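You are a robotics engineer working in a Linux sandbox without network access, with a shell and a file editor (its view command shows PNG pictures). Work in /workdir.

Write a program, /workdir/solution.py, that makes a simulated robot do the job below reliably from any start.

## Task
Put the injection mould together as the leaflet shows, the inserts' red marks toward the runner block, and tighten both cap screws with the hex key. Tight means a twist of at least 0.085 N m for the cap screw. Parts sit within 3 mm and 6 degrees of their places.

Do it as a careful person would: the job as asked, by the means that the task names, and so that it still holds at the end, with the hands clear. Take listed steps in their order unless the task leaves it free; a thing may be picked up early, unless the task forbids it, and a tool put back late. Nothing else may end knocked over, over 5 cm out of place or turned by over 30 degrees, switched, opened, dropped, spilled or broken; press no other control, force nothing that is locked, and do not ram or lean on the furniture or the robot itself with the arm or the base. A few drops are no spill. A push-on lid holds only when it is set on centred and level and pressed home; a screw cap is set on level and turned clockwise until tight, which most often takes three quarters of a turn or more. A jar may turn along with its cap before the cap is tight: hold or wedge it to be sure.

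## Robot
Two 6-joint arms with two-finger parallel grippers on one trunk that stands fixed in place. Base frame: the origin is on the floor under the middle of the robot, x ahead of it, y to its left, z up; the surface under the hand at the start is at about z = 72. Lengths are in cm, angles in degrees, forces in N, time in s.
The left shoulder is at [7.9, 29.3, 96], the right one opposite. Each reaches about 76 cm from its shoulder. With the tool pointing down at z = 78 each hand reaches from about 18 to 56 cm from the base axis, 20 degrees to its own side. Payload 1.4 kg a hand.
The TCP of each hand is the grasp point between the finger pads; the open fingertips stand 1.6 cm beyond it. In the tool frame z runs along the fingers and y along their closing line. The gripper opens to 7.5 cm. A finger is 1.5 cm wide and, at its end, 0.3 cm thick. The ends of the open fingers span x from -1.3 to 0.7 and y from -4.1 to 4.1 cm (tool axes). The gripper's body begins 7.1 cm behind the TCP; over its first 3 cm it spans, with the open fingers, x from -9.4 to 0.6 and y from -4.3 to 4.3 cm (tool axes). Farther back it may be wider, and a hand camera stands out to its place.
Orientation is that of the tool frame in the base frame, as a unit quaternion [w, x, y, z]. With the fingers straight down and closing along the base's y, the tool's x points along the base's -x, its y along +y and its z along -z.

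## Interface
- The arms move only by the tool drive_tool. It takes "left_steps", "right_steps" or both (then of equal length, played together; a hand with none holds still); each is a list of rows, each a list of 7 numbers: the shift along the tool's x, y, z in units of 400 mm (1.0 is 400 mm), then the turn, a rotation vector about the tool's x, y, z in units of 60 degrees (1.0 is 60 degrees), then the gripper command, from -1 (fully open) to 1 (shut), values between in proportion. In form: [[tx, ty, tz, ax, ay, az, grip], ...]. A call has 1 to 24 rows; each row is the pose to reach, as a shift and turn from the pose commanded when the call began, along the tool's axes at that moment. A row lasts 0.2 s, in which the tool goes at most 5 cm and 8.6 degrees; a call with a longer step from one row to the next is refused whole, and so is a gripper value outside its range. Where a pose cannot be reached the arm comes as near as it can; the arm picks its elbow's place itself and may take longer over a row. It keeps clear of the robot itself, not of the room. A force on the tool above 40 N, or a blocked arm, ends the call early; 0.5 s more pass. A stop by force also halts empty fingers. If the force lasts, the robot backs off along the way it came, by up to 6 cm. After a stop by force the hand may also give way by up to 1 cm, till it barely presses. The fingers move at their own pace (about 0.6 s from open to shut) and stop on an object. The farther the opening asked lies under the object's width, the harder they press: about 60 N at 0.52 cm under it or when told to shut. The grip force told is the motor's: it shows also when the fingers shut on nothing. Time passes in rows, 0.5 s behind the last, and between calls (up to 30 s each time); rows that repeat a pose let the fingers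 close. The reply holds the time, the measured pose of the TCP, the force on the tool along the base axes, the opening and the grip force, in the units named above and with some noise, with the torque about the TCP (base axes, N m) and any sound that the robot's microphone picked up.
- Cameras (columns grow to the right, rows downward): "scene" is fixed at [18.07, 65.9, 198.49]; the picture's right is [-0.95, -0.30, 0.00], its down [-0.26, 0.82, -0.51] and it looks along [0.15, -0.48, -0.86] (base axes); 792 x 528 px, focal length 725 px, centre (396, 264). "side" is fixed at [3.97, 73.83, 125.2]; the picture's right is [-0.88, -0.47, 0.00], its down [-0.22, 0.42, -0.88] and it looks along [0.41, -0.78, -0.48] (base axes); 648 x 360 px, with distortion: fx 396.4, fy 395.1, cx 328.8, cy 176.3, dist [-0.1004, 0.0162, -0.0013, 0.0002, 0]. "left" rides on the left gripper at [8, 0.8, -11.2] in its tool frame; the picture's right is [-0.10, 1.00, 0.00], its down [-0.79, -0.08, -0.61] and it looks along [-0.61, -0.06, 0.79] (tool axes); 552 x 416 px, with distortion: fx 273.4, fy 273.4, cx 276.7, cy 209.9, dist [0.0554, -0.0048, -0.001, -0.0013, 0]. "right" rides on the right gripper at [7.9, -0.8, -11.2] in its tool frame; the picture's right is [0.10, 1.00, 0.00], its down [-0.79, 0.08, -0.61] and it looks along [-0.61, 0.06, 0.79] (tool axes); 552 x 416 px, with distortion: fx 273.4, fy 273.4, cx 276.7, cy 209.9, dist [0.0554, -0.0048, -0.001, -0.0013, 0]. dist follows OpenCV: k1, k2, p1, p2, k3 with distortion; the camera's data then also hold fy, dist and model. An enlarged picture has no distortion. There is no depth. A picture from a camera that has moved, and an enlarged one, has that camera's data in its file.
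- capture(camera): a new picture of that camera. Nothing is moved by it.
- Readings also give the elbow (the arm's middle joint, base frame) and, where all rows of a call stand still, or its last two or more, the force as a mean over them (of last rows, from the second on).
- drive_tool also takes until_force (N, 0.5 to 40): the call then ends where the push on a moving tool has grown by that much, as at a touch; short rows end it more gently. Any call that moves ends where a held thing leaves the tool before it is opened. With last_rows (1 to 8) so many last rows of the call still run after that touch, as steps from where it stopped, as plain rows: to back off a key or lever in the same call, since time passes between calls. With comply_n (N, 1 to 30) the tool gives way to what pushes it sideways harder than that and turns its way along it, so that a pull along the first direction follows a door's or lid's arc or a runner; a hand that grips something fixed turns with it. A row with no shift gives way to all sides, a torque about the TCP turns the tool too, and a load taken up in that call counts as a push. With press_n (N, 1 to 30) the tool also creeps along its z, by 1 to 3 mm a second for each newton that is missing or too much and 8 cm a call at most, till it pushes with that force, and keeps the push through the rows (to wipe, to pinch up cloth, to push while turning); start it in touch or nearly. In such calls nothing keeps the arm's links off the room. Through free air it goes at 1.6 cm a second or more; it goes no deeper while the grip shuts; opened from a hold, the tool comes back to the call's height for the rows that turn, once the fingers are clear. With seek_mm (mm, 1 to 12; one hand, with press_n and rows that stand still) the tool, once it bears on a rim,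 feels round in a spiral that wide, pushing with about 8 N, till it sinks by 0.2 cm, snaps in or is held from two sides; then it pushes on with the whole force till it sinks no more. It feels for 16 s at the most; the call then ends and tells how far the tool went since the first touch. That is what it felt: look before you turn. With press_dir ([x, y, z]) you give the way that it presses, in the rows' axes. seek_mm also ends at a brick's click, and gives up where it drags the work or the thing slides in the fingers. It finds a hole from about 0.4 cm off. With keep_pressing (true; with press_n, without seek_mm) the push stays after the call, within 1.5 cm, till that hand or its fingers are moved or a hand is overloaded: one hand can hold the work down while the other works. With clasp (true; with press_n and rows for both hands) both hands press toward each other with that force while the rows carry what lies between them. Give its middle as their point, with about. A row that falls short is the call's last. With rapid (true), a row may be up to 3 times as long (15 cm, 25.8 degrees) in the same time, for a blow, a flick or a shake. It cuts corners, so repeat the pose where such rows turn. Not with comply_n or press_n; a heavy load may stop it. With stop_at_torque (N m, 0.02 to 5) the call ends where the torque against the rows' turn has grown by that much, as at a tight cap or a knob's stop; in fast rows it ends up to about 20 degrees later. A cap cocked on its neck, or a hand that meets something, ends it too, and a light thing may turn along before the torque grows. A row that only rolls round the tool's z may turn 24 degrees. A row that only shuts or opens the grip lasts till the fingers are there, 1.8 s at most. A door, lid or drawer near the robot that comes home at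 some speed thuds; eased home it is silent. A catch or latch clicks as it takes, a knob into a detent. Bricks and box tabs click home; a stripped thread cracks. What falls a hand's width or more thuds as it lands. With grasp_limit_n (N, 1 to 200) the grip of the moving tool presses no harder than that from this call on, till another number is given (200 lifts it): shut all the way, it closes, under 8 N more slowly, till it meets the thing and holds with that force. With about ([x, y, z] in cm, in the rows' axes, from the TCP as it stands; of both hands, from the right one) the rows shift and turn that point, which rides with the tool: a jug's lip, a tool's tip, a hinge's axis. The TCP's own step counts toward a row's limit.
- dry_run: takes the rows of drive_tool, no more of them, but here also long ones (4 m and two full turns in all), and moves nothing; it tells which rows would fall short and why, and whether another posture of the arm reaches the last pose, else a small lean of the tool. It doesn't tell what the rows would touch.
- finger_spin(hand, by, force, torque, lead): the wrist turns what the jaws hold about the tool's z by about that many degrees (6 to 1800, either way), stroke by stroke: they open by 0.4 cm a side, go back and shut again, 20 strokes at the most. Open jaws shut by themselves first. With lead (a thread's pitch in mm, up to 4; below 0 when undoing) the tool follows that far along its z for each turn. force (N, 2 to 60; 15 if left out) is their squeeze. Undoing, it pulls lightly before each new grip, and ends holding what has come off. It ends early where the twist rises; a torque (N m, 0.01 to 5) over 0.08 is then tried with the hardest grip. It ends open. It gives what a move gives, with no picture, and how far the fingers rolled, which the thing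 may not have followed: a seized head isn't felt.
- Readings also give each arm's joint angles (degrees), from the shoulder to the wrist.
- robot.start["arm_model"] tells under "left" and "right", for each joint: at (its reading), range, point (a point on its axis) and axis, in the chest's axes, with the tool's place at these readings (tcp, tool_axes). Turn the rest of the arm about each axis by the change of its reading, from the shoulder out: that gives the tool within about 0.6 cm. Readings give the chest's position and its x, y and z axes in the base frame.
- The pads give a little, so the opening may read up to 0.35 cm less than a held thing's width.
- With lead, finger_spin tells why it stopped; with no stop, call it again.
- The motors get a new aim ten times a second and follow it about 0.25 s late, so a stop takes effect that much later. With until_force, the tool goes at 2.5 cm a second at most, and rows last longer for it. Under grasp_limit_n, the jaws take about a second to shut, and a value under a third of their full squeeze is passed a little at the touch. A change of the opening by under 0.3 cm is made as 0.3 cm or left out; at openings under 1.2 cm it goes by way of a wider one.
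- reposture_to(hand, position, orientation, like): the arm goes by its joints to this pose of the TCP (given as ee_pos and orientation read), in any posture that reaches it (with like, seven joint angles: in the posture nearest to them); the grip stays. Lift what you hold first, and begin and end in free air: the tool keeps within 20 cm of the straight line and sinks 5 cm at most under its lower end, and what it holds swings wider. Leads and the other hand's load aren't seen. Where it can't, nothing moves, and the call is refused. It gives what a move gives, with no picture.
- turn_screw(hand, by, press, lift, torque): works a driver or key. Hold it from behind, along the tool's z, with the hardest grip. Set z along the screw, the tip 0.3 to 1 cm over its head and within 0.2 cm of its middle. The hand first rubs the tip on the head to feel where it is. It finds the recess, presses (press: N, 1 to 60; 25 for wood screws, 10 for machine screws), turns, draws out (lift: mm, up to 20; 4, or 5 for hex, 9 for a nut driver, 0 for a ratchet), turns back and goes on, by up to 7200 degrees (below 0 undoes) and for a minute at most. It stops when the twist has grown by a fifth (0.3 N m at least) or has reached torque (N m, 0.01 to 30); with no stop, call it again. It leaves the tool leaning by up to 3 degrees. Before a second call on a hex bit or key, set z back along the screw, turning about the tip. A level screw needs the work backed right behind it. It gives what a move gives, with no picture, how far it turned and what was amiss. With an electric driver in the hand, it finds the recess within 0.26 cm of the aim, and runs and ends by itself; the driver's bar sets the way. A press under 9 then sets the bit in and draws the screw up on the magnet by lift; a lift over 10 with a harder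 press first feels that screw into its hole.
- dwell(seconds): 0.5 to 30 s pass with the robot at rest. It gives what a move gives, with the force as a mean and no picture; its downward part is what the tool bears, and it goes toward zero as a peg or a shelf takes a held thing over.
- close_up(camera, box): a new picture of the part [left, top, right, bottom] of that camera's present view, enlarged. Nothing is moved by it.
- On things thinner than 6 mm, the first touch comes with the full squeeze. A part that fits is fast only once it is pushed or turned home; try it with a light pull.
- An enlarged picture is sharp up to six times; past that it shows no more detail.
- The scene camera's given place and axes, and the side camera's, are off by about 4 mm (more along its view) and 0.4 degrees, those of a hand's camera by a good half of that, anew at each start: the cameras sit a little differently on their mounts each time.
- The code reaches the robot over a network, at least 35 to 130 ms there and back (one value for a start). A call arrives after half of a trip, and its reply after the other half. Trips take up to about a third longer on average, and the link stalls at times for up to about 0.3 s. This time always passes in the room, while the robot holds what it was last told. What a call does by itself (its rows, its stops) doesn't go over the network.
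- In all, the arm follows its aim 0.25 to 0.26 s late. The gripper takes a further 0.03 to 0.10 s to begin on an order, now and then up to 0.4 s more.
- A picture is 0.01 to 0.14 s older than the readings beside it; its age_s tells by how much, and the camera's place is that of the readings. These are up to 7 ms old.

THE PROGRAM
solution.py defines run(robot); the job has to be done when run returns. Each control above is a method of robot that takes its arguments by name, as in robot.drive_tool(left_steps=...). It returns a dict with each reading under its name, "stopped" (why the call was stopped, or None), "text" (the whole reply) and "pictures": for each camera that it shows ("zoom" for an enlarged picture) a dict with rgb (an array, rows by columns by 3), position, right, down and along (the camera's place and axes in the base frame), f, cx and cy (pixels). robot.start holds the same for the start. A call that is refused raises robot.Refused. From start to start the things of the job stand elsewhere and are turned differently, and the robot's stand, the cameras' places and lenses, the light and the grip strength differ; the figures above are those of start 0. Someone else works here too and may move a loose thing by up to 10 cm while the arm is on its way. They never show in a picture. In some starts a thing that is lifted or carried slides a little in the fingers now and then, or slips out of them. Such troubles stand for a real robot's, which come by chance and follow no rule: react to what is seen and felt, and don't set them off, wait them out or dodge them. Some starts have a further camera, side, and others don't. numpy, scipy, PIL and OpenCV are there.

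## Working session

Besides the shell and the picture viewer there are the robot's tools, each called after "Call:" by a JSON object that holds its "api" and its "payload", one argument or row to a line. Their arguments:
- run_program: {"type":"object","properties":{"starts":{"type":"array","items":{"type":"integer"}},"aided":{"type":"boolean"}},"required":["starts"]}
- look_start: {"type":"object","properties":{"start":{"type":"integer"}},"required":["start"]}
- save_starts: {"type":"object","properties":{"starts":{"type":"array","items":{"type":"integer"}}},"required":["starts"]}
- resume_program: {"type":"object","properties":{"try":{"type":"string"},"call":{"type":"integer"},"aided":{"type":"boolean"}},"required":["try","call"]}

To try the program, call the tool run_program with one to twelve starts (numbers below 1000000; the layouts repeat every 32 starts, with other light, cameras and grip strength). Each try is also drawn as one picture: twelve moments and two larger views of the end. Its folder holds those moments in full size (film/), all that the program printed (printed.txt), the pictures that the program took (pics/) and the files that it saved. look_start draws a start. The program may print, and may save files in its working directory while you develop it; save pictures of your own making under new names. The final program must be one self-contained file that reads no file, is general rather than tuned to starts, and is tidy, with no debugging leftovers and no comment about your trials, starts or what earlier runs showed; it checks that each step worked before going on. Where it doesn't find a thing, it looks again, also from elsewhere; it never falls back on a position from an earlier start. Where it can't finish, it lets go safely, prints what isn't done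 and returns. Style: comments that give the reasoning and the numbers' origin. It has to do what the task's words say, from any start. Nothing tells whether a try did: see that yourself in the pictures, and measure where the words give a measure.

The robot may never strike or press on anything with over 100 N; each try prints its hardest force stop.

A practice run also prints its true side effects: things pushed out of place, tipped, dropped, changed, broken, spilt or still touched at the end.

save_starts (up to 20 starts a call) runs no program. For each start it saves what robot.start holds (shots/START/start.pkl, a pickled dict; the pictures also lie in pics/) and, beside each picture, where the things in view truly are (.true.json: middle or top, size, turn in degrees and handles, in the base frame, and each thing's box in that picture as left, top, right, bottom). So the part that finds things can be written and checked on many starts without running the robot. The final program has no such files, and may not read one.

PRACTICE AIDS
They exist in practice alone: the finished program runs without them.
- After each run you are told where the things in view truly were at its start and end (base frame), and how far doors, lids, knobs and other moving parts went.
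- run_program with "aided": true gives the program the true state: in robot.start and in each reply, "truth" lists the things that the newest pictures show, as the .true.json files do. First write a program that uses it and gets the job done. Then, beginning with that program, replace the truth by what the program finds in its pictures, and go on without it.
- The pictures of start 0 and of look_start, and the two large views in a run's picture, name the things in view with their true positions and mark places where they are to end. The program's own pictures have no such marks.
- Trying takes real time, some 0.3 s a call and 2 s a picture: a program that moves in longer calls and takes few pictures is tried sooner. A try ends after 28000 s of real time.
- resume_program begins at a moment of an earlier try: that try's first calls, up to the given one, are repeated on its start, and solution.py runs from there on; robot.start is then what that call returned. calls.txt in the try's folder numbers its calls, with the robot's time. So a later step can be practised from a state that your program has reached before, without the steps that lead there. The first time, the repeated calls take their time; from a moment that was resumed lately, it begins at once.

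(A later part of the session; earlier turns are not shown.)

```bash
cd /workdir; d=$(ls -d runs/* | tail -1); ls $d/pics | grep png | tr '\n' ' '; grep -v '^## drive_tool' $d/printed.txt | cut -c1-300 | head -150; grep '^## drive_tool' $d/printed.txt | head -5
```

```text
000_left.png 000_right.png 000_scene.png 000_side.png 005_right.png 006_zoom.png 008_right.png 009_zoom.png 011_right.png 013_zoom.png 015_left.png 016_zoom.png 017_scene.png 018_zoom.png /workdir/runs/005_start2 2 True 3.13.15 (main, Aug  5 2026, 12:25:43) [GCC 15.3.0]
time: 1.0
left_ee_pos: [25.99, 46.57, 100.18]
left_orientation: [-0.01, -0.007, 1.0, 0.002]
left_force: [0.5, -1.0, -0.4]
left_mean force: [-0.05, 0.15, -0.38]
left_ft_torque: [0.01, -0.03, 0.05]
left_opening: 7.51
left_grip_force: 0.1
left_joint angles: [-33.9, 5.9, 0.0, 93.6, 81.3, 90.7, -33.0]
left_elbow: [9.91, 32.6, 122.3]
right_ee_pos: [30.92, -11.65, 98.52]
right_orientation: [-0.003, -0.008, 1.0, 0.011]
right_force: [-0.1, -0.2, 0.8]
right_mean force: [-0.23, 0.05, -0.16]
right_ft_torque: [0.04, 0.01, 0.02]
right_opening: 7.51
right_grip_force: 0.1
right_joint angles: [31.5, 15.9, 0.0, 85.3, 78.4, 88.7, 30.6]
right_elbow: [13.89, -25.2, 121.42]
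left joints allow a turn about the tool's z of: [80.0, -160.0]
chest position: [-0.0, 0.01, 96.0]
chest axes: [[1.0, 0.0, 0.0], [0.0, 1.0, 0.0], [0.0, 0.0, 1.0]]
## dry_run 0.07 [] None
every row is in reach
## dry_run 0.16 [] None
left hand would fall short: row 1 (row 1: joint 4 at its end (1 is at the shoulder); short by 69.2 cm and 0.0 degrees; no clear posture reaches the last pose from here)
## reposture_to 0.56 [] 2.4
time: 2.4
left_ee_pos: [26.0, 46.56, 100.18]
left_orientation: [-0.01, -0.007, 1.0, 0.002]
left_force: [0.3, -0.3, -0.1]
left_ft_torque: [-0.02, 0.01, 0.0]
left_opening: 7.51
left_grip_force: 0.1
left_joint angles: [-33.9, 5.9, 0.0, 93.6, 81.3, 90.7, -33.0]
left_elbow: [9.91, 32.6, 122.3]
right_ee_pos: [40.81, -41.93, 84.26]
right_orientation: [-0.014, 0.028, 0.999, 0.007]
right_force: [-5.3, 1.0, 0.0]
right_ft_torque: [0.06, 0.07, -0.02]
right_opening: 7.51
right_grip_force: 0.1
right_joint angles: [-17.4, 37.7, 0.0, 86.4, 57.7, 89.7, -14.2]
right_elbow: [23.3, -35.39, 116.91]
chest position: [-0.0, 0.01, 96.0]
chest axes: [[1.0, -0.0001, 0.0], [0.0001, 1.0, 0.0], [0.0, 0.0, 1.0]]
## capture 1.09 ['right'] None
taken dict_keys(['stopped', 'text', 'taken', 'pictures'])
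## close_up 0.48 ['zoom'] None
2.02 times; it has an f, cx and cy of its own dict_keys(['stopped', 'text', '2.02 times; it has an f, cx and cy of its own', 'pictures'])
## reposture_to 0.75 [] 3.7
time: 3.7
left_ee_pos: [25.99, 46.57, 100.18]
left_orientation: [-0.01, -0.007, 1.0, 0.002]
left_force: [-0.2, 0.7, -0.7]
left_ft_torque: [0.03, -0.02, -0.01]
left_opening: 7.51
left_grip_force: 0.1
left_joint angles: [-33.9, 5.9, 0.0, 93.6, 81.3, 90.7, -33.0]
left_elbow: [9.91, 32.6, 122.3]
right_ee_pos: [50.47, -42.2, 84.51]
right_orientation: [0.019, -0.005, 1.0, -0.002]
right_force: [-10.6, 2.6, -0.2]
right_ft_torque: [0.01, -0.1, 0.06]
right_opening: 7.51
right_grip_force: 0.1
right_joint angles: [-14.1, 57.5, 0.0, 49.7, 70.6, 89.7, -14.7]
right_elbow: [29.5, -35.91, 110.21]
chest position: [-0.0, 0.01, 96.0]
chest axes: [[1.0, 0.0, 0.0], [0.0, 1.0, 0.0], [0.0, 0.0, 1.0]]
## capture 0.55 ['right'] None
## close_up 0.46 ['zoom'] None
## reposture_to 0.63 [] 5.0
time: 5.0
left_ee_pos: [25.98, 46.58, 100.18]
left_orientation: [-0.01, -0.007, 1.0, 0.002]
left_force: [0.1, -0.3, 0.6]
left_ft_torque: [-0.01, -0.02, 0.01]
left_opening: 7.51
left_grip_force: 0.1
left_joint angles: [-33.9, 5.9, 0.0, 93.6, 81.3, 90.7, -33.0]
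left_elbow: [9.91, 32.6, 122.3]
right_ee_pos: [50.01, -12.63, 88.83]
right_orientation: [0.023, -0.042, 0.999, 0.011]
right_force: [-9.8, -1.1, -1.8]
right_ft_torque: [-0.11, -0.06, 0.09]
right_opening: 7.51
right_grip_force: 0.0
right_joint angles: [20.0, 63.7, 0.0, 27.9, 85.6, 89.5, 15.2]
right_elbow: [30.1, -21.23, 107.7]
chest position: [-0.0, 0.02, 96.0]
chest axes: [[1.0, 0.0001, 0.0], [-0.0001, 1.0, 0.0], [0.0, 0.0, 1.0]]
## capture 0.57 ['right'] None
## close_up 0.62 ['zoom'] None
## reposture_to 0.83 [] 6.5
time: 6.5
left_ee_pos: [38.8, 33.49, 94.07]
left_orientation: [-0.037, 0.018, 0.999, -0.012]
left_force: [0.2, -2.2, 0.2]
left_ft_torque: [-0.08, 0.15, 0.05]
left_opening: 7.51
left_grip_force: 0.1
left_joint angles: [-5.6, 27.0, 0.0, 80.9, 76.4, 89.1, -7.6]
left_elbow: [19.9, 31.29, 119.5]
right_ee_pos: [50.11, -14.5, 88.79]
right_orientation: [0.01, -0.005, 1.0, 0.008]
right_force: [-4.3, -0.8, -1.7]
right_ft_torque: [0.04, -0.08, -0.02]
right_opening: 7.51
right_grip_force: 0.0
right_joint angles: [17.7, 64.0, 0.0, 27.7, 87.0, 89.5, 17.1]
right_elbow: [30.51, -22.2, 107.6]
the left forearm leant on something, up to 54 N
chest position: [-0.03, -0.02, 96.0]
chest axes: [[1.0, -0.0006, 0.0004], [0.0006, 1.0, 0.0002], [-0.0004, -0.0002, 1.0]]
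stops so far: 1, the hardest at 40 N
stopped (left hand): the force on the tool passed its limit at 40 N (the readings are from after the stop); the commanded pose is now the measured one
## capture 0.56 ['left'] None
## close_up 0.53 ['zoom'] None
## capture 0.69 ['scene'] None
## close_up 0.83 ['zoom'] None
0 1 [50.14, -14.46, 88.8] [17.6, 63.9, 0.0, 27.7, 86.9, 89.5, 17.1] [1.9, 0.0, 0.3]
0 1 [49.75, -14.56, 88.27] [17.6, 63.8, 0.0, 29.3, 86.6, 89.5, 17.1] [7.1, 3.1, 0.7]
0 1 [49.63, -14.57, 87.86] [17.7, 63.8, 0.0, 30.5, 86.0, 89.5, 17.1] [8.3, 1.8, 0.8]
0 1 [49.37, -14.65, 87.42] [17.7, 63.7, 0.0, 31.8, 85.6, 89.5, 17.1] [9.8, 2.9, 0.2]
0 1 [49.24, -14.68, 87.39] [17.7, 63.0, 0.0, 33.2, 84.9, 89.5, 17.1] [10.5, 3.0, 1.4]
0 1 [49.21, -14.69, 87.36] [17.7, 62.5, 0.0, 34.1, 84.4, 89.5, 17.1] [10.2, 2.8, 0.3]
0 -1 [49.25, -14.67, 87.44] [17.7, 62.4, 0.0, 34.1, 84.3, 89.5, 17.1] [6.7, 0.9, -0.8]
0 -1 [49.24, -14.65, 87.44] [17.7, 62.4, 0.0, 34.1, 84.3, 89.5, 17.1] [2.4, 0.8, -1.4]
0 -1 [49.25, -14.68, 87.45] [17.7, 62.5, 0.0, 34.0, 84.4, 89.5, 17.1] [-2.7, -0.4, -2.3]
0 -1 [49.75, -14.55, 88.01] [17.7, 62.5, 0.0, 32.4, 84.5, 89.5, 17.1] [-3.9, -1.0, -2.7]
0 -1 [50.16, -14.41, 88.64] [17.7, 62.6, 0.0, 30.6, 84.9, 89.5, 17.1] [-5.9, -1.5, -1.8]
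0 -1 [50.39, -14.37, 89.32] [17.6, 62.6, 0.0, 28.8, 85.8, 89.5, 17.1] [-7.9, -2.5, -1.4]
0 -1 [50.45, -14.34, 89.53] [17.7, 63.2, 0.0, 27.3, 86.6, 89.5, 17.1] [-9.5, -3.2, -1.6]
0 -1 [50.41, -14.35, 89.57] [17.7, 63.6, 0.0, 26.3, 87.3, 89.5, 17.1] [-8.4, -3.8, -2.7]
1 1 [50.42, -14.3, 89.57] [17.7, 63.6, 0.0, 26.3, 87.3, 89.5, 17.1] [-6.7, -1.4, 0.0]
1 1 [50.41, -14.29, 89.57] [17.7, 63.6, 0.0, 26.3, 87.3, 89.5, 17.1] [-6.8, -2.7, -2.0]
1 1 [50.44, -14.23, 89.57] [17.8, 63.7, 0.0, 26.2, 87.4, 89.5, 17.1] [-8.4, -2.7, -0.7]
1 1 [50.45, -14.22, 89.57] [17.8, 63.7, 0.0, 26.2, 87.4, 89.5, 17.1] [-8.0, -2.2, -2.1]
1 1 [50.49, -14.18, 89.56] [17.8, 64.3, 0.0, 24.9, 87.9, 89.5, 17.1] [-7.8, -2.3, -1.9]
1 1 [50.49, -14.17, 89.56] [17.8, 64.4, 0.0, 24.8, 88.0, 89.5, 17.2] [-8.4, -3.2, -1.0]
1 -1 [50.49, -14.16, 89.56] [17.8, 64.4, 0.0, 24.8, 87.9, 89.5, 17.1] [-7.3, -2.0, -0.5]
1 -1 [50.5, -14.17, 89.56] [17.8, 64.4, 0.0, 24.8, 87.9, 89.5, 17.1] [-6.3, -2.9, -0.7]
1 -1 [50.52, -14.21, 89.56] [17.8, 64.3, 0.0, 24.8, 87.9, 89.5, 17.1] [-4.7, -1.5, 0.2]
1 -1 [50.56, -14.17, 89.58] [17.8, 64.3, 0.0, 24.9, 87.8, 89.5, 17.1] [-0.2, -0.5, 1.1]
1 -1 [50.56, -14.23, 89.57] [17.7, 64.3, 0.0, 24.9, 87.8, 89.5, 17.1] [-1.8, -1.4, 0.2]
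1 -1 [50.35, -14.37, 89.31] [17.6, 64.3, 0.0, 25.8, 87.7, 89.5, 17.1] [3.7, 0.9, 1.6]
1 -1 [50.38, -14.43, 89.28] [17.6, 64.3, 0.0, 25.8, 87.8, 89.5, 17.1] [0.7, 0.3, 0.3]
1 -1 [50.38, -14.45, 89.28] [17.5, 64.3, 0.0, 25.8, 87.7, 89.5, 17.1] [1.1, 1.0, 1.0]
## drive_tool 0.5 [] 1.0
## drive_tool 0.42 [] 7.5
## drive_tool 0.42 [] 8.3
## drive_tool 0.43 [] 9.1
## drive_tool 0.44 [] 9.8
```

View /workdir/runs/005_start2/film.png

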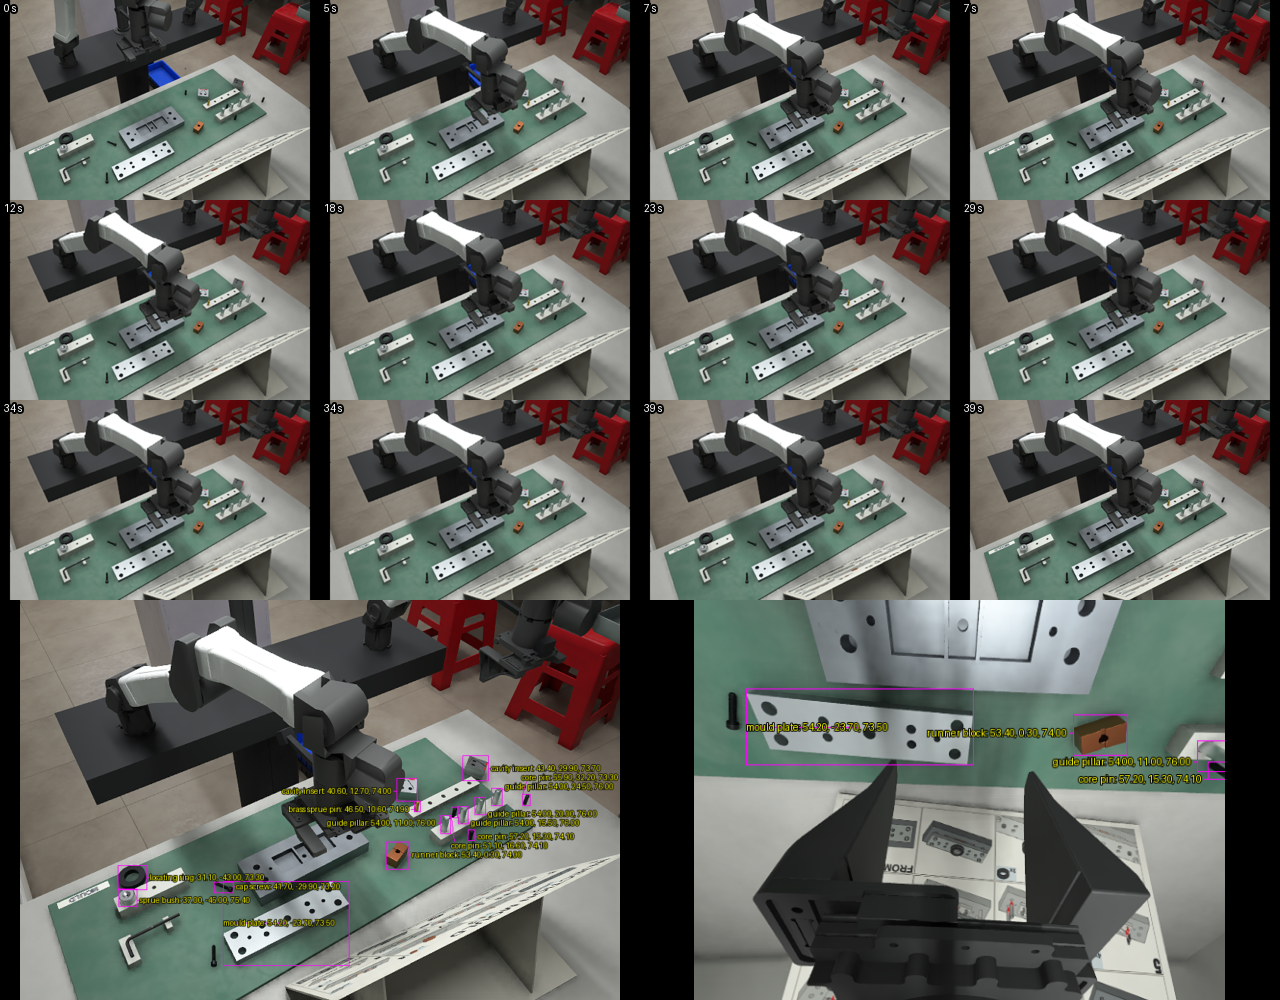

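```bash
cd /workdir/runs/005_start2/pics && python3 -c "
import cv2,numpy as np
L=['005_right','006_zoom','008_right','009_zoom','011_right','013_zoom']
I=[cv2.imread(l+'.png') for l in L]; print([i.shape for i in I])
cv2.imwrite('/tmp/a.png',np.vstack([np.hstack(I[0::2]),np.hstack(I[1::2])]))"; ps aux --sort=-%cpu | head -5
```

```text
[(416, 552, 3), (417, 552, 3), (416, 552, 3), (417, 552, 3), (416, 552, 3), (417, 552, 3)]
USER       PID %CPU %MEM    VSZ   RSS TTY      STAT START   TIME COMMAND
root         1  0.4  0.3  66364 14352 ?        S<Ll 19:09   0:03 /process_api --firecracker-init --addr 0.0.0.0:2024 --max-ws-buffer-size 32768 --block-local-connections --log-vsock-port 5002 --control-vsock-port 5001 --listen-vsock-port 2024 --tcp-readiness-only --auth-required
root       677  0.1  0.0      0     0 ?        I    19:09   0:01 [kdamond.0]
root        25  0.0  0.0      0     0 ?        I    19:09   0:00 [kworker/1:0-cgroup_free]
```

View /tmp/a.png

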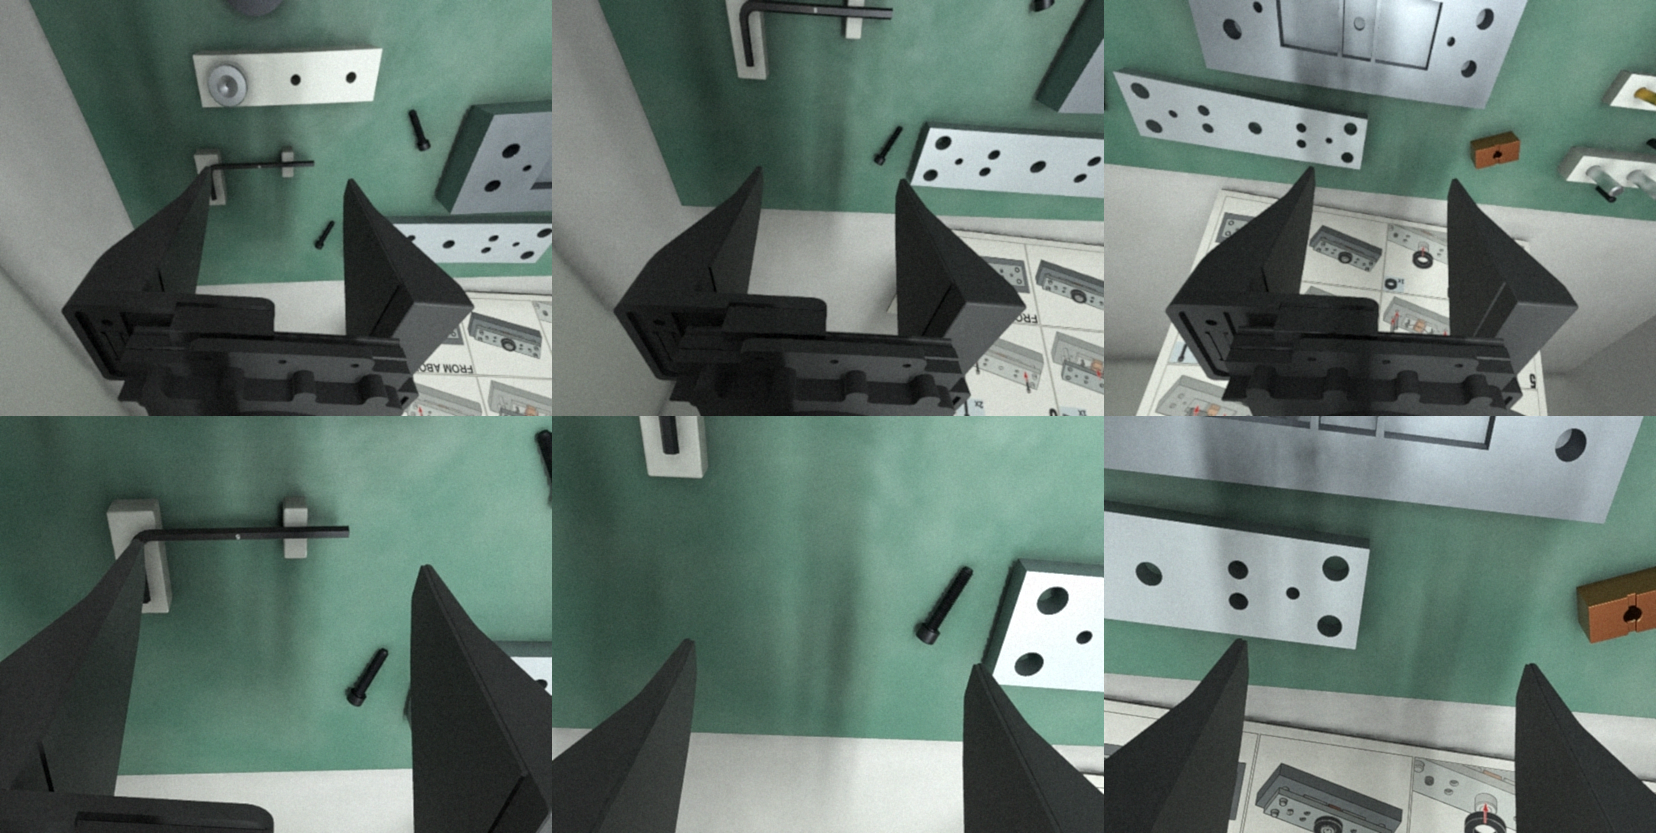

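```bash
mkdir -p /workdir/dev && cd /workdir && cat > dev/util.py <<'EOF'
import json,glob,pickle,numpy as np,cv2
def start(i): return pickle.load(open(f'/workdir/shots/{i}/start.pkl','rb'))
def truth(i):
    seen={}
    for f in glob.glob(f'/workdir/shots/{i}/pics/*.true.json'):
        for t in json.load(open(f))['things']: seen[(t['name'],tuple(t['centre']))]=t
    return list(seen.values())
def origin(i):
    b=[t for t in truth(i) if t['name']=='brass sprue pin'][0]['centre']
    return np.array([b[0]-2.0,b[1]-25.1,0])   # nominal bolster centre
def Kof(p): return np.array([[p['f'],0,p['cx']],[0,p.get('fy',p['f']),p['cy']],[0,0,1.]])
def Rof(p): return np.array([p['right'],p['down'],p['along']],float)
def ray(p,uv):
    n=cv2.undistortPoints(np.float64(uv).reshape(-1,1,2),Kof(p),np.array(p.get('dist',[0.]*5),float)).reshape(-1,2)
    d=np.c_[n,np.ones(len(n))]@Rof(p); return d/np.linalg.norm(d,axis=1)[:,None]
def proj(p,X):
    c=(np.atleast_2d(X)-np.array(p['position']))@Rof(p).T
    return cv2.projectPoints(c,np.zeros(3),np.zeros(3),Kof(p),np.array(p.get('dist',[0.]*5),float))[0].reshape(-1,2)
def tri(rays):
    A=np.zeros((3,3));b=np.zeros(3)
    for o,d in rays:
        M=np.eye(3)-np.outer(d,d);A+=M;b+=M@o
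    x=np.linalg.solve(A,b)
    return x,[round(float(np.linalg.norm(np.cross(x-o,d))),2) for o,d in rays]
def loadpic(path):
    p=json.load(open(path.replace('.png','.json'))); p['rgb']=cv2.imread(path)[:,:,::-1]; return p
def sheet(ims,cols,out='/tmp/a.png',scale=1):
    h=max(i.shape[0] for i in ims);w=max(i.shape[1] for i in ims)
    rows=-(-len(ims)//cols);S=np.zeros((rows*h,cols*w,3),np.uint8)
    for k,i in enumerate(ims): S[k//cols*h:k//cols*h+i.shape[0],k%cols*w:k%cols*w+i.shape[1]]=i
    if scale!=1: S=cv2.resize(S,None,fx=scale,fy=scale,interpolation=cv2.INTER_AREA)
    cv2.imwrite(out,S)
EOF
python3 -c "
import sys; sys.path.insert(0,'dev')
from util import *
def T(obs):
    rs=[]
    for i,c,uv in obs:
        p=start(i)['pictures'][c]; rs.append((np.array(p['position'])-origin(i),ray(p,uv)[0]))
    x,e=tri(rs); return x.round(1),e
print('tray corner',T([(0,'scene',(245,362)),(1,'scene',(263,314)),(4,'scene',(137,403)),(8,'scene',(293,436)),(0,'side',(174,92)),(7,'scene',(86,177))]))
print('tray far corner',T([(0,'scene',(10,289)),(1,'scene',(102,228))]))
print('leaf TL',T([(0,'scene',(163,195)),(1,'scene',(257,166)),(4,'scene',(141,205)),(7,'scene',(93,120))]))
print('leaf TR',T([(0,'scene',(267,30)),(1,'scene',(357,71)),(4,'scene',(288,86)),(7,'scene',(309,14))]))
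print('leaf BL',T([(0,'scene',(265,294)),(1,'scene',(324,254)),(4,'scene',(237,320)),(7,'scene',(213,320))]))
print('leaf BR',T([(0,'scene',(342,133)),(1,'scene',(406,159)),(4,'scene',(352,196))]))
print('mat near left',T([(0,'scene',(430,440)),(1,'scene',(411,388)),(7,'scene',(399,506))]))
print('mat far left',T([(0,'scene',(257,386)),(1,'scene',(295,331)),(4,'scene',(206,426)),(7,'scene',(183,374))]))
print('mat far right',T([(0,'scene',(400,63)),(4,'scene',(403,144)),(8,'scene',(319,139))]))
print('mat near right',T([(0,'scene',(533,96)),(4,'scene',(519,179)),(2,'scene',(38,402))]))
print('table near left',T([(2,'scene',(589,145)),(9,'scene',(657,154)),(11,'scene',(171,416))]))
print('table near right',T([(9,'scene',(38,320)),(10,'scene',(205,122))]))
print('room corner',T([(1,'scene',(332,49)),(4,'scene',(268,63)),(6,'scene',(248,48)),(8,'scene',(127,102))]))
ims=[cv2.imread(f'shots/{i}/pics/000_scene.png') for i in (12,14,20,21,23,27,29,31,28)]
sheet(ims,3,scale=0.66)
for i in range(32):
    for t in truth(i):
        if 'bolster' in t['name']: print(i,t)
"
```

```text
tray corner (array([  8. ,  51.7, 109.9]), [0.97, 1.08, 0.28, 0.14, 0.22, 0.48])
tray far corner (array([ 44.2,  51.2, 109.7]), [0.53, 0.53])
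leaf TL (array([39.5, 22.7, 97.1]), [0.45, 4.83, 2.99, 7.84])
leaf TR (array([ 35.9, -18.3,  98.5]), [1.05, 4.64, 3.01, 7.38])
leaf BL (array([26.8, 21.4, 65.7]), [0.88, 4.77, 2.45, 6.92])
leaf BR (array([ 23.3, -26.7,  64.8]), [2.84, 3.49, 0.72])
mat near left (array([-15.9,  42.5,  73.1]), [0.4, 0.46, 0.11])
mat far left (array([16.3, 43. , 73.7]), [0.93, 0.95, 0.2, 0.15])
mat far right (array([ 18.8, -48.4,  67.3]), [0.63, 0.58, 0.15])
mat near right (array([-15.6, -42.2,  73.3]), [0.35, 0.43, 0.11])
table near left (array([-17.5,  58.5,  74.3]), [0.35, 0.61, 0.27])
table near right (array([-19.7, -59.6,  70.4]), [0.15, 0.15])
room corner (array([ 74.1, -65.9,  66.6]), [1.56, 0.89, 0.3, 0.48])
21 {'name': 'mould bolster', 'centre': [49.5, -9.5, 74.2], 'size': [23.0, 9.0, 2.8], 'yaw': -90.0, 'tilt': 0, 'foot_top_z': [72.8, 75.6], 'box': [-10, 239, 65, 294]}
```

View /tmp/a.png

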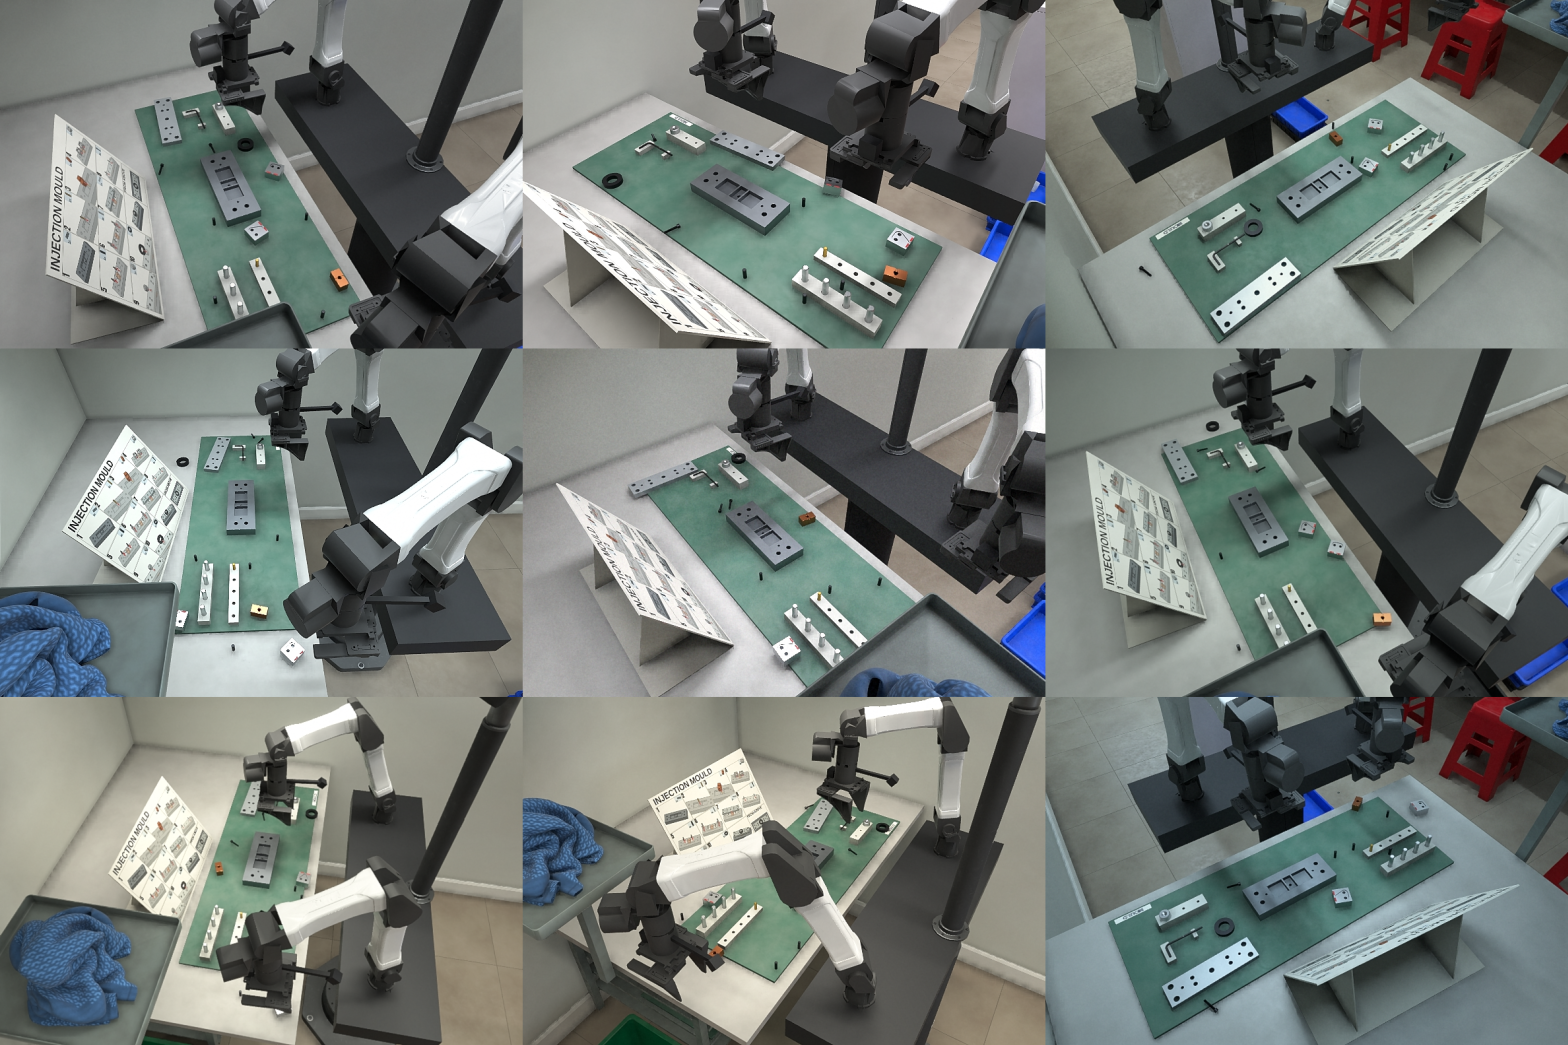

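```bash
cd /workdir && cat > dev/fk0.py <<'EOF'
import sys; sys.path.insert(0,'/workdir/dev')
from util import *
from scipy.spatial.transform import Rotation as Rot
np.set_printoptions(precision=4,suppress=True,linewidth=150)
for side in ('left','right'):
    out=[]
    for i in range(32):
        m=start(i)['arm_model'][side]
        P=np.array(m['point']);A=np.array(m['axis']);tcp=np.array(m['tcp']);T=np.array(m['tool_axes'])
        ref=np.array([0,0,0,90,90,90,0])
        for j in range(7):
            if j==2: continue
            R=Rot.from_rotvec(A[j]/np.linalg.norm(A[j])*np.radians(ref[j]-m['at'][j])).as_matrix()
            c=P[j].copy()
            P[j+1:]=(P[j+1:]-c)@R.T+c;A[j+1:]=A[j+1:]@R.T;tcp=R@(tcp-c)+c;T=T@R.T
        out.append(np.vstack([P,A,tcp,T]))
    out=np.array(out);print(side);print(np.hstack([out.mean(0),out.std(0)]))
EOF
python3 dev/fk0.py
```

```text
left
[[ 6.     30.     -4.09    0.      0.      0.    ]
 [ 8.0004 29.9971 -0.      0.0026  0.0032  0.    ]
 [ 8.0004 29.9971 -0.      0.0026  0.0032  0.    ]
 [ 7.9999 29.997  26.4006  0.0028  0.0034  0.0028]
 [32.5009 29.9973 32.3991  0.0036  0.0039  0.0033]
 [36.4506 29.9992 24.9993  0.0029  0.0028  0.0027]
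 [32.4998 30.     21.4693  0.0033  0.0033  0.0038]
 [ 0.      0.     -1.      0.      0.      0.    ]
 [ 0.      1.      0.      0.0001  0.      0.    ]
 [ 0.      0.      0.      0.      0.      0.    ]
 [ 0.      1.     -0.      0.0001  0.      0.    ]
 [ 0.      1.      0.      0.0001  0.      0.    ]
 [ 1.      0.     -0.      0.      0.0001  0.0001]
 [ 0.     -0.      1.      0.0001  0.0001  0.    ]
 [28.1    30.      8.3684  0.0036  0.0033  0.0034]
 [-1.      0.      0.      0.      0.0001  0.0001]
 [ 0.      1.      0.      0.0001  0.      0.0001]
 [-0.      0.     -1.      0.0001  0.0001  0.    ]]
right
[[  6.     -30.      -4.09     0.       0.       0.    ]
 [  8.0007 -29.9978  -0.       0.0026   0.0032   0.    ]
 [  8.0007 -29.9978  -0.       0.0026   0.0032   0.    ]
 [  7.9991 -29.9989  26.4001   0.0028   0.0032   0.0029]
 [ 32.4997 -29.9971  32.4      0.0031   0.0035   0.0033]
 [ 36.4501 -30.0008  25.0011   0.0034   0.0029   0.0038]
 [ 32.4999 -30.0008  21.47     0.0031   0.003    0.0037]
 [  0.       0.       1.       0.       0.       0.    ]
 [ -0.       1.       0.       0.0001   0.       0.    ]
 [  0.       0.       0.       0.       0.       0.    ]
 [ -0.       1.       0.       0.0001   0.       0.    ]
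 [ -0.       1.      -0.       0.0001   0.       0.    ]
 [ -1.       0.      -0.       0.       0.0001   0.0001]
 [  0.      -0.      -1.       0.0001   0.0001   0.    ]
 [ 28.0998 -30.0002   8.3706   0.0035   0.0034   0.0037]
 [ -1.       0.      -0.       0.       0.0001   0.0001]
 [  0.       1.       0.       0.0001   0.       0.0001]
 [  0.      -0.      -1.       0.0001   0.0001   0.    ]]
```

```bash
cd /workdir && cat > dev/kin.py <<'EOF'
import numpy as np
from scipy.spatial.transform import Rotation as Rot
def q2R(q): return Rot.from_quat([q[1],q[2],q[3],q[0]]).as_matrix()
def R2q(R):
    q=Rot.from_matrix(R).as_quat(); return [float(q[3]),float(q[0]),float(q[1]),float(q[2])]
DOWN=np.diag([-1.,1,-1])
def Rx(a): c,s=np.cos(np.radians(a)),np.sin(np.radians(a)); return np.array([[1,0,0],[0,c,-s],[0,s,c]])
def Ry(a): c,s=np.cos(np.radians(a)),np.sin(np.radians(a)); return np.array([[c,0,s],[0,1,0],[-s,0,c]])
def Rz(a): c,s=np.cos(np.radians(a)),np.sin(np.radians(a)); return np.array([[c,-s,0],[s,c,0],[0,0,1]])
def pose(R=None,p=(0,0,0)):
    T=np.eye(4); T[:3,3]=p
    if R is not None: T[:3,:3]=R
    return T
def inv(T): return pose(T[:3,:3].T,-T[:3,:3].T@T[:3,3])
SIDE={'left':1,'right':-1}
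def toa(h,J):
    s=SIDE[h]; return np.array([-s*J[0],J[1],J[3],J[4],s*(J[5]-90),s*J[6]],float)
def toJ(h,a):
    s=SIDE[h]; return [float(x) for x in(-s*a[0],a[1],0,a[2],a[3],90+s*a[4],s*a[5])]
def frames(h,a):
    T0=pose(Rz(a[0]),(6,30*SIDE[h],96))
    T1=T0@pose(Ry(a[1]),(2,0,0))
    T2=T1@pose(Ry(a[2]-90),(0,0,26.4))
    T3=T2@pose(Ry(a[3]-90),(24.5,0,6))
    T4=T3@pose(Rx(a[4]),(0,0,-7.4))
    T5=T4@pose(Rz(a[5]))
    return T0,T1,T2,T3,T4,T5,T5@pose(DOWN,(-4.4,0,-16.63))
def fk(h,a): return frames(h,a)[-1]
def jac(h,a):
    F=frames(h,a);p=F[-1][:3,3];J=np.zeros((6,6))
    for j,k in enumerate((2,1,1,1,0,2)):
        w=F[j][:3,k];J[:3,j]=np.cross(w,p-F[j][:3,3]);J[3:,j]=w
    return J
def ik(h,T):
    R=T[:3,:3];W=T[:3,3]-4.4*R[:,0]-16.63*R[:,2]-np.array([6,30*SIDE[h],96])
    a0=np.degrees(np.arctan2(W[1],W[0]));M=Rz(-a0)@R@DOWN
    a4=np.degrees(np.arcsin(-M[1,2]));ph=np.degrees(np.arctan2(M[0,2],M[2,2]));a5=np.degrees(np.arctan2(M[1,0],M[1,1]))
    x=np.hypot(W[0],W[1])-2+7.4*np.sin(np.radians(ph));z=W[2]+7.4*np.cos(np.radians(ph))
    L1,L2=26.4,np.hypot(24.5,6);c=(x*x+z*z-L1*L1-L2*L2)/(2*L1*L2)
    if abs(c)>1: return None
    b=np.arccos(c);a1=np.degrees(np.arctan2(x,z)-np.arctan2(L2*np.sin(b),L1+L2*c));a2=np.degrees(b+np.arctan2(6,24.5))
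    return np.array([a0,a1,a2,ph+180-a1-a2,a4,a5])
def row(Tc,T,g):
    D=inv(Tc)@T
    return [float(x) for x in np.r_[D[:3,3]/40,np.degrees(Rot.from_matrix(D[:3,:3]).as_rotvec())/60,g]]
def meas(r,h): return pose(q2R(r[h+'_orientation']),r[h+'_ee_pos'])
def measq(r,h):
    # joints from the 0.1 degree readings, refined by the finer TCP reading
    a=toa(h,r[h+'_joint angles']);J=jac(h,a)[:3]*np.pi/180
    e=np.array(r[h+'_ee_pos'])-np.array(r['chest position'])+[0,0,96]-fk(h,a)[:3,3]
    return a+0.03**2*J.T@np.linalg.solve(0.03**2*J@J.T+0.015**2*np.eye(3),e)
EOF
cat > solution.py <<'EOF'
import sys; sys.path.insert(0,'/workdir/dev')
from kin import *
import pickle
np.set_printoptions(precision=2,suppress=True,linewidth=150)
def run(robot):
    H=('left','right');log=[]
    T={'left':pose(DOWN,(30,15,86)),'right':pose(DOWN,(44,-20,84))}
    for h in H:
        r=robot.reposture_to(hand=h,position=T[h][:3,3].tolist(),orientation=R2q(DOWN))
    r=robot.dwell(seconds=2)
    q0={h:ik(h,T[h]) for h in H}
    for j in range(6):
        d=0
        for s in [1]*12+[-1]*24+[1]*12:
            d+=s*0.25
            k={}
            qc={}
            for h in H:
                q=q0[h].copy();q[j]+=d;qc[h]=q;Tn=fk(h,q);k[h+'_steps']=[row(T[h],Tn,-1)];T[h]=Tn
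            r=robot.drive_tool(**k)
            log.append((j,d,qc,r))
            if r['stopped']: print(r['text'])
    pickle.dump(log,open('log.pkl','wb'))
EOF
python3 -c "
import sys; sys.path.insert(0,'dev')
from kin import *; from util import *
for i in range(3):
  s=start(i)
  for h in SIDE:
    a=toa(h,s[h+'_joint angles']);print(np.round(fk(h,a)[:3,3]-s[h+'_ee_pos'],2),np.round(ik(h,meas(s,h))-a,2))
"
```

```text
[-0.01  0.    0.01] [-0.02  0.04 -0.03  0.01  0.04  0.04]
[ 0.    0.01 -0.01] [ 0.02 -0.11  0.09 -0.07 -0.07 -0.08]
[ 0.01 -0.02  0.01] [ 0.02 -0.07  0.12 -0.11  0.04 -0.01]
[0.   0.01 0.01] [-0.05 -0.07  0.09 -0.08  0.07  0.01]
[-0.02 -0.01 -0.02] [-0.07 -0.01 -0.03 -0.03  0.12  0.08]
[-0.02  0.01 -0.  ] [-0.01  0.06 -0.09  0.07 -0.04  0.02]
```

Call:
{"api": "run_program", "payload": {
  "starts": [7,20]
}}

```text
start 7: the program ran to its end; ended at 254 s after 291 calls; force stops 0; side effects: none; picture: runs/006_start7/film.png
truly, at the start (base frame, cm): guide pillar middle [54.0, 34.5, 76.0], turned -90.0 degrees; guide pillar middle [54.0, 30.0, 76.0], turned -90.0 degrees; guide pillar middle [54.0, 25.5, 76.0], turned -90.0 degrees; guide pillar middle [54.0, 21.0, 76.0], turned -90.0 degrees; brass sprue pin middle [46.5, 20.6, 74.9], turned -90.0 degrees; runner block middle [34.8, 13.8, 74.0], turned 134.0 degrees; cavity insert middle [43.7, 12.5, 74.0], turned -160.0 degrees; cavity insert middle [53.7, 6.3, 74.0], turned 168.0 degrees; core pin middle [61.2, 33.2, 74.1], turned 39.0 degrees; core pin middle [32.1, 26.2, 74.1], turned 14.0 degrees; core pin middle [48.0, 42.2, 73.3], turned 55.0 degrees; core pin middle [55.8, 41.5, 73.3], turned 19.0 degrees; mould plate middle [55.0, -42.1, 73.5], turned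 -107.0 degrees; sprue bush middle [37.0, -35.0, 75.4], turned -90.0 degrees; locating ring middle [32.4, -36.5, 73.3], turned -158.0 degrees; cap screw middle [49.4, -23.0, 73.2], turned -90.0 degrees
truly, at the end (base frame, cm): guide pillar middle [54.0, 34.5, 76.0], turned -90.0 degrees; guide pillar middle [54.0, 30.0, 76.0], turned -90.0 degrees; guide pillar middle [54.0, 25.5, 76.0], turned -90.0 degrees; guide pillar middle [54.0, 21.0, 76.0], turned -90.0 degrees; brass sprue pin middle [46.5, 20.6, 74.9], turned -90.0 degrees; runner block middle [34.8, 13.8, 74.0], turned 134.0 degrees; cavity insert middle [43.7, 12.5, 74.0], turned -160.0 degrees; cavity insert middle [53.7, 6.3, 74.0], turned 168.0 degrees; core pin middle [61.2, 33.2, 74.1], turned 39.0 degrees; core pin middle [32.1, 26.2, 74.1], turned 14.0 degrees; core pin middle [48.0, 42.2, 73.3], turned 55.0 degrees; core pin middle [55.8, 41.5, 73.3], turned 19.0 degrees; mould plate middle [55.0, -42.1, 73.5], turned -107.0 degrees; sprue bush middle [37.0, -35.0, 75.4], turned -90.0 degrees; locating ring middle [32.4, -36.5, 73.3], turned -158.0 degrees; cap screw middle [49.4, -23.0, 73.2], turned -90.0 degrees

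start 20: the program ran to its end; ended at 234 s after 291 calls; force stops 0; side effects: none; picture: runs/006_start20/film.png
truly, at the start (base frame, cm): guide pillar middle [54.0, 34.5, 76.0], turned -90.0 degrees; guide pillar middle [54.0, 30.0, 76.0], turned -90.0 degrees; guide pillar middle [54.0, 25.5, 76.0], turned -90.0 degrees; guide pillar middle [54.0, 21.0, 76.0], turned -90.0 degrees; brass sprue pin middle [46.5, 20.6, 74.9], turned -90.0 degrees; runner block middle [32.9, 11.7, 74.0], turned 83.0 degrees; cavity insert middle [36.6, 24.9, 74.0], turned 128.0 degrees; cavity insert middle [47.4, 11.1, 74.0], turned -162.0 degrees; core pin middle [27.5, 15.5, 73.3], turned 38.0 degrees; core pin middle [61.3, 28.3, 74.1], turned 159.0 degrees; core pin middle [42.4, 9.5, 74.1], turned 34.0 degrees; core pin middle [59.9, 32.7, 74.1], turned 58.0 degrees; mould plate middle [58.2, -35.1, 73.5], turned -89.0 degrees; sprue bush middle [37.0, -35.0, 75.4], turned -90.0 degrees; locating ring middle [43.0, -25.7, 73.3], turned 137.0 degrees; cap screw middle [37.7, -21.6, 73.2], turned 115.0 degrees
truly, at the end (base frame, cm): guide pillar middle [54.0, 34.5, 76.0], turned -90.0 degrees; guide pillar middle [54.0, 30.0, 76.0], turned -90.0 degrees; guide pillar middle [54.0, 25.5, 76.0], turned -90.0 degrees; guide pillar middle [54.0, 21.0, 76.0], turned -90.0 degrees; brass sprue pin middle [46.5, 20.6, 74.9], turned -90.0 degrees; runner block middle [32.9, 11.7, 74.0], turned 83.0 degrees; cavity insert middle [36.6, 24.9, 74.0], turned 128.0 degrees; cavity insert middle [47.4, 11.1, 74.0], turned -162.0 degrees; core pin middle [27.5, 15.5, 73.3], turned 38.0 degrees; core pin middle [61.3, 28.3, 74.1], turned 159.0 degrees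; core pin middle [42.4, 9.5, 74.1], turned 34.0 degrees; core pin middle [59.9, 32.7, 74.1], turned 58.0 degrees; mould plate middle [58.2, -35.1, 73.5], turned -89.0 degrees; sprue bush middle [37.0, -35.0, 75.4], turned -90.0 degrees; locating ring middle [43.0, -25.7, 73.3], turned 137.0 degrees; cap screw middle [37.7, -21.6, 73.2], turned 115.0 degrees
```

```bash
cd /workdir; ls runs; python3 -c "import matplotlib; print(matplotlib.__version__)"
```

```text
003_start7
004_start7
005_start2
006_start20
006_start7Traceback (most recent call last):
  File "<string>", line 1, in <module>
    import matplotlib; print(matplotlib.__version__)
    ^^^^^^^^^^^^^^^^^
ModuleNotFoundError: No module named 'matplotlib'
```

```bash
cd /workdir; stat -c '%y %n' runs/006_start*/{solution.py,log.pkl,film.png}; cat >> dev/util.py <<'EOF'
COL=[(200,0,0),(0,0,220),(0,150,0),(0,140,255),(160,0,160),(120,120,0),(0,0,0),(128,128,128)]
def plot(series,title='',w=520,h=330,dots=True):
    im=np.full((h,w,3),255,np.uint8)
    X=np.concatenate([np.asarray(s[0],float) for s in series]);Y=np.concatenate([np.asarray(s[1],float) for s in series])
    x0,x1,y0,y1=X.min(),X.max()+1e-9,Y.min(),Y.max()+1e-9
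    f=lambda x,y:(int(45+(x-x0)/(x1-x0)*(w-55)),int(h-22-(y-y0)/(y1-y0)*(h-42)))
    def ticks(a,b):
        s=10**np.floor(np.log10((b-a)/3));s*=[m for m in(1,2,5,10) if (b-a)/(s*m)<8][0];return np.arange(np.ceil(a/s)*s,b,s)
    for t in ticks(x0,x1): cv2.line(im,f(t,y0),f(t,y1),(225,)*3);cv2.putText(im,'%g'%round(t,4),(f(t,y0)[0]-8,h-6),0,0.38,(0,0,0))
    for t in ticks(y0,y1): cv2.line(im,f(x0,t),f(x1,t),(225,)*3);cv2.putText(im,'%g'%round(t,4),(2,f(x0,t)[1]+4),0,0.38,(0,0,0))
    for k,s in enumerate(series):
        P=[f(x,y) for x,y in zip(s[0],s[1])]
        if len(s)<3: cv2.polylines(im,[np.array(P)],False,COL[k%8],1,cv2.LINE_AA)
        if dots: [cv2.circle(im,p,2,COL[k%8],-1) for p in P]
    cv2.putText(im,title,(50,13),0,0.45,(0,0,0));return im
EOF
python3 -c "
import sys; sys.path.insert(0,'dev')
from kin import *; from util import *
L=[pickle.load(open(f'runs/006_start{s}/log.pkl','rb')) for s in (7,20)]
ims=[]
for j in range(6):
    S=[]
    for log in L:
        for h in SIDE:
            e=[(d,measq(r,h)[j]-(qc[h][j]-d)) for jj,d,qc,r in log if jj==j];S.append(np.array(e).T)
    ims.append(plot(S,f'joint {j}: measured vs cmd'))
sheet(ims,3)
"
```

```text
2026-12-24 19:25:23.789477275 +0000 runs/006_start20/solution.py
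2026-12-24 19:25:20.380885798 +0000 runs/006_start7/solution.py
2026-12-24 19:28:13.166866663 +0000 runs/006_start20/log.pkl
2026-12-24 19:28:26.902867165 +0000 runs/006_start7/log.pkl
1970-01-01 00:00:00.000000000 +0000 runs/006_start20/film.png
1970-01-01 00:00:00.000000000 +0000 runs/006_start7/film.png
```

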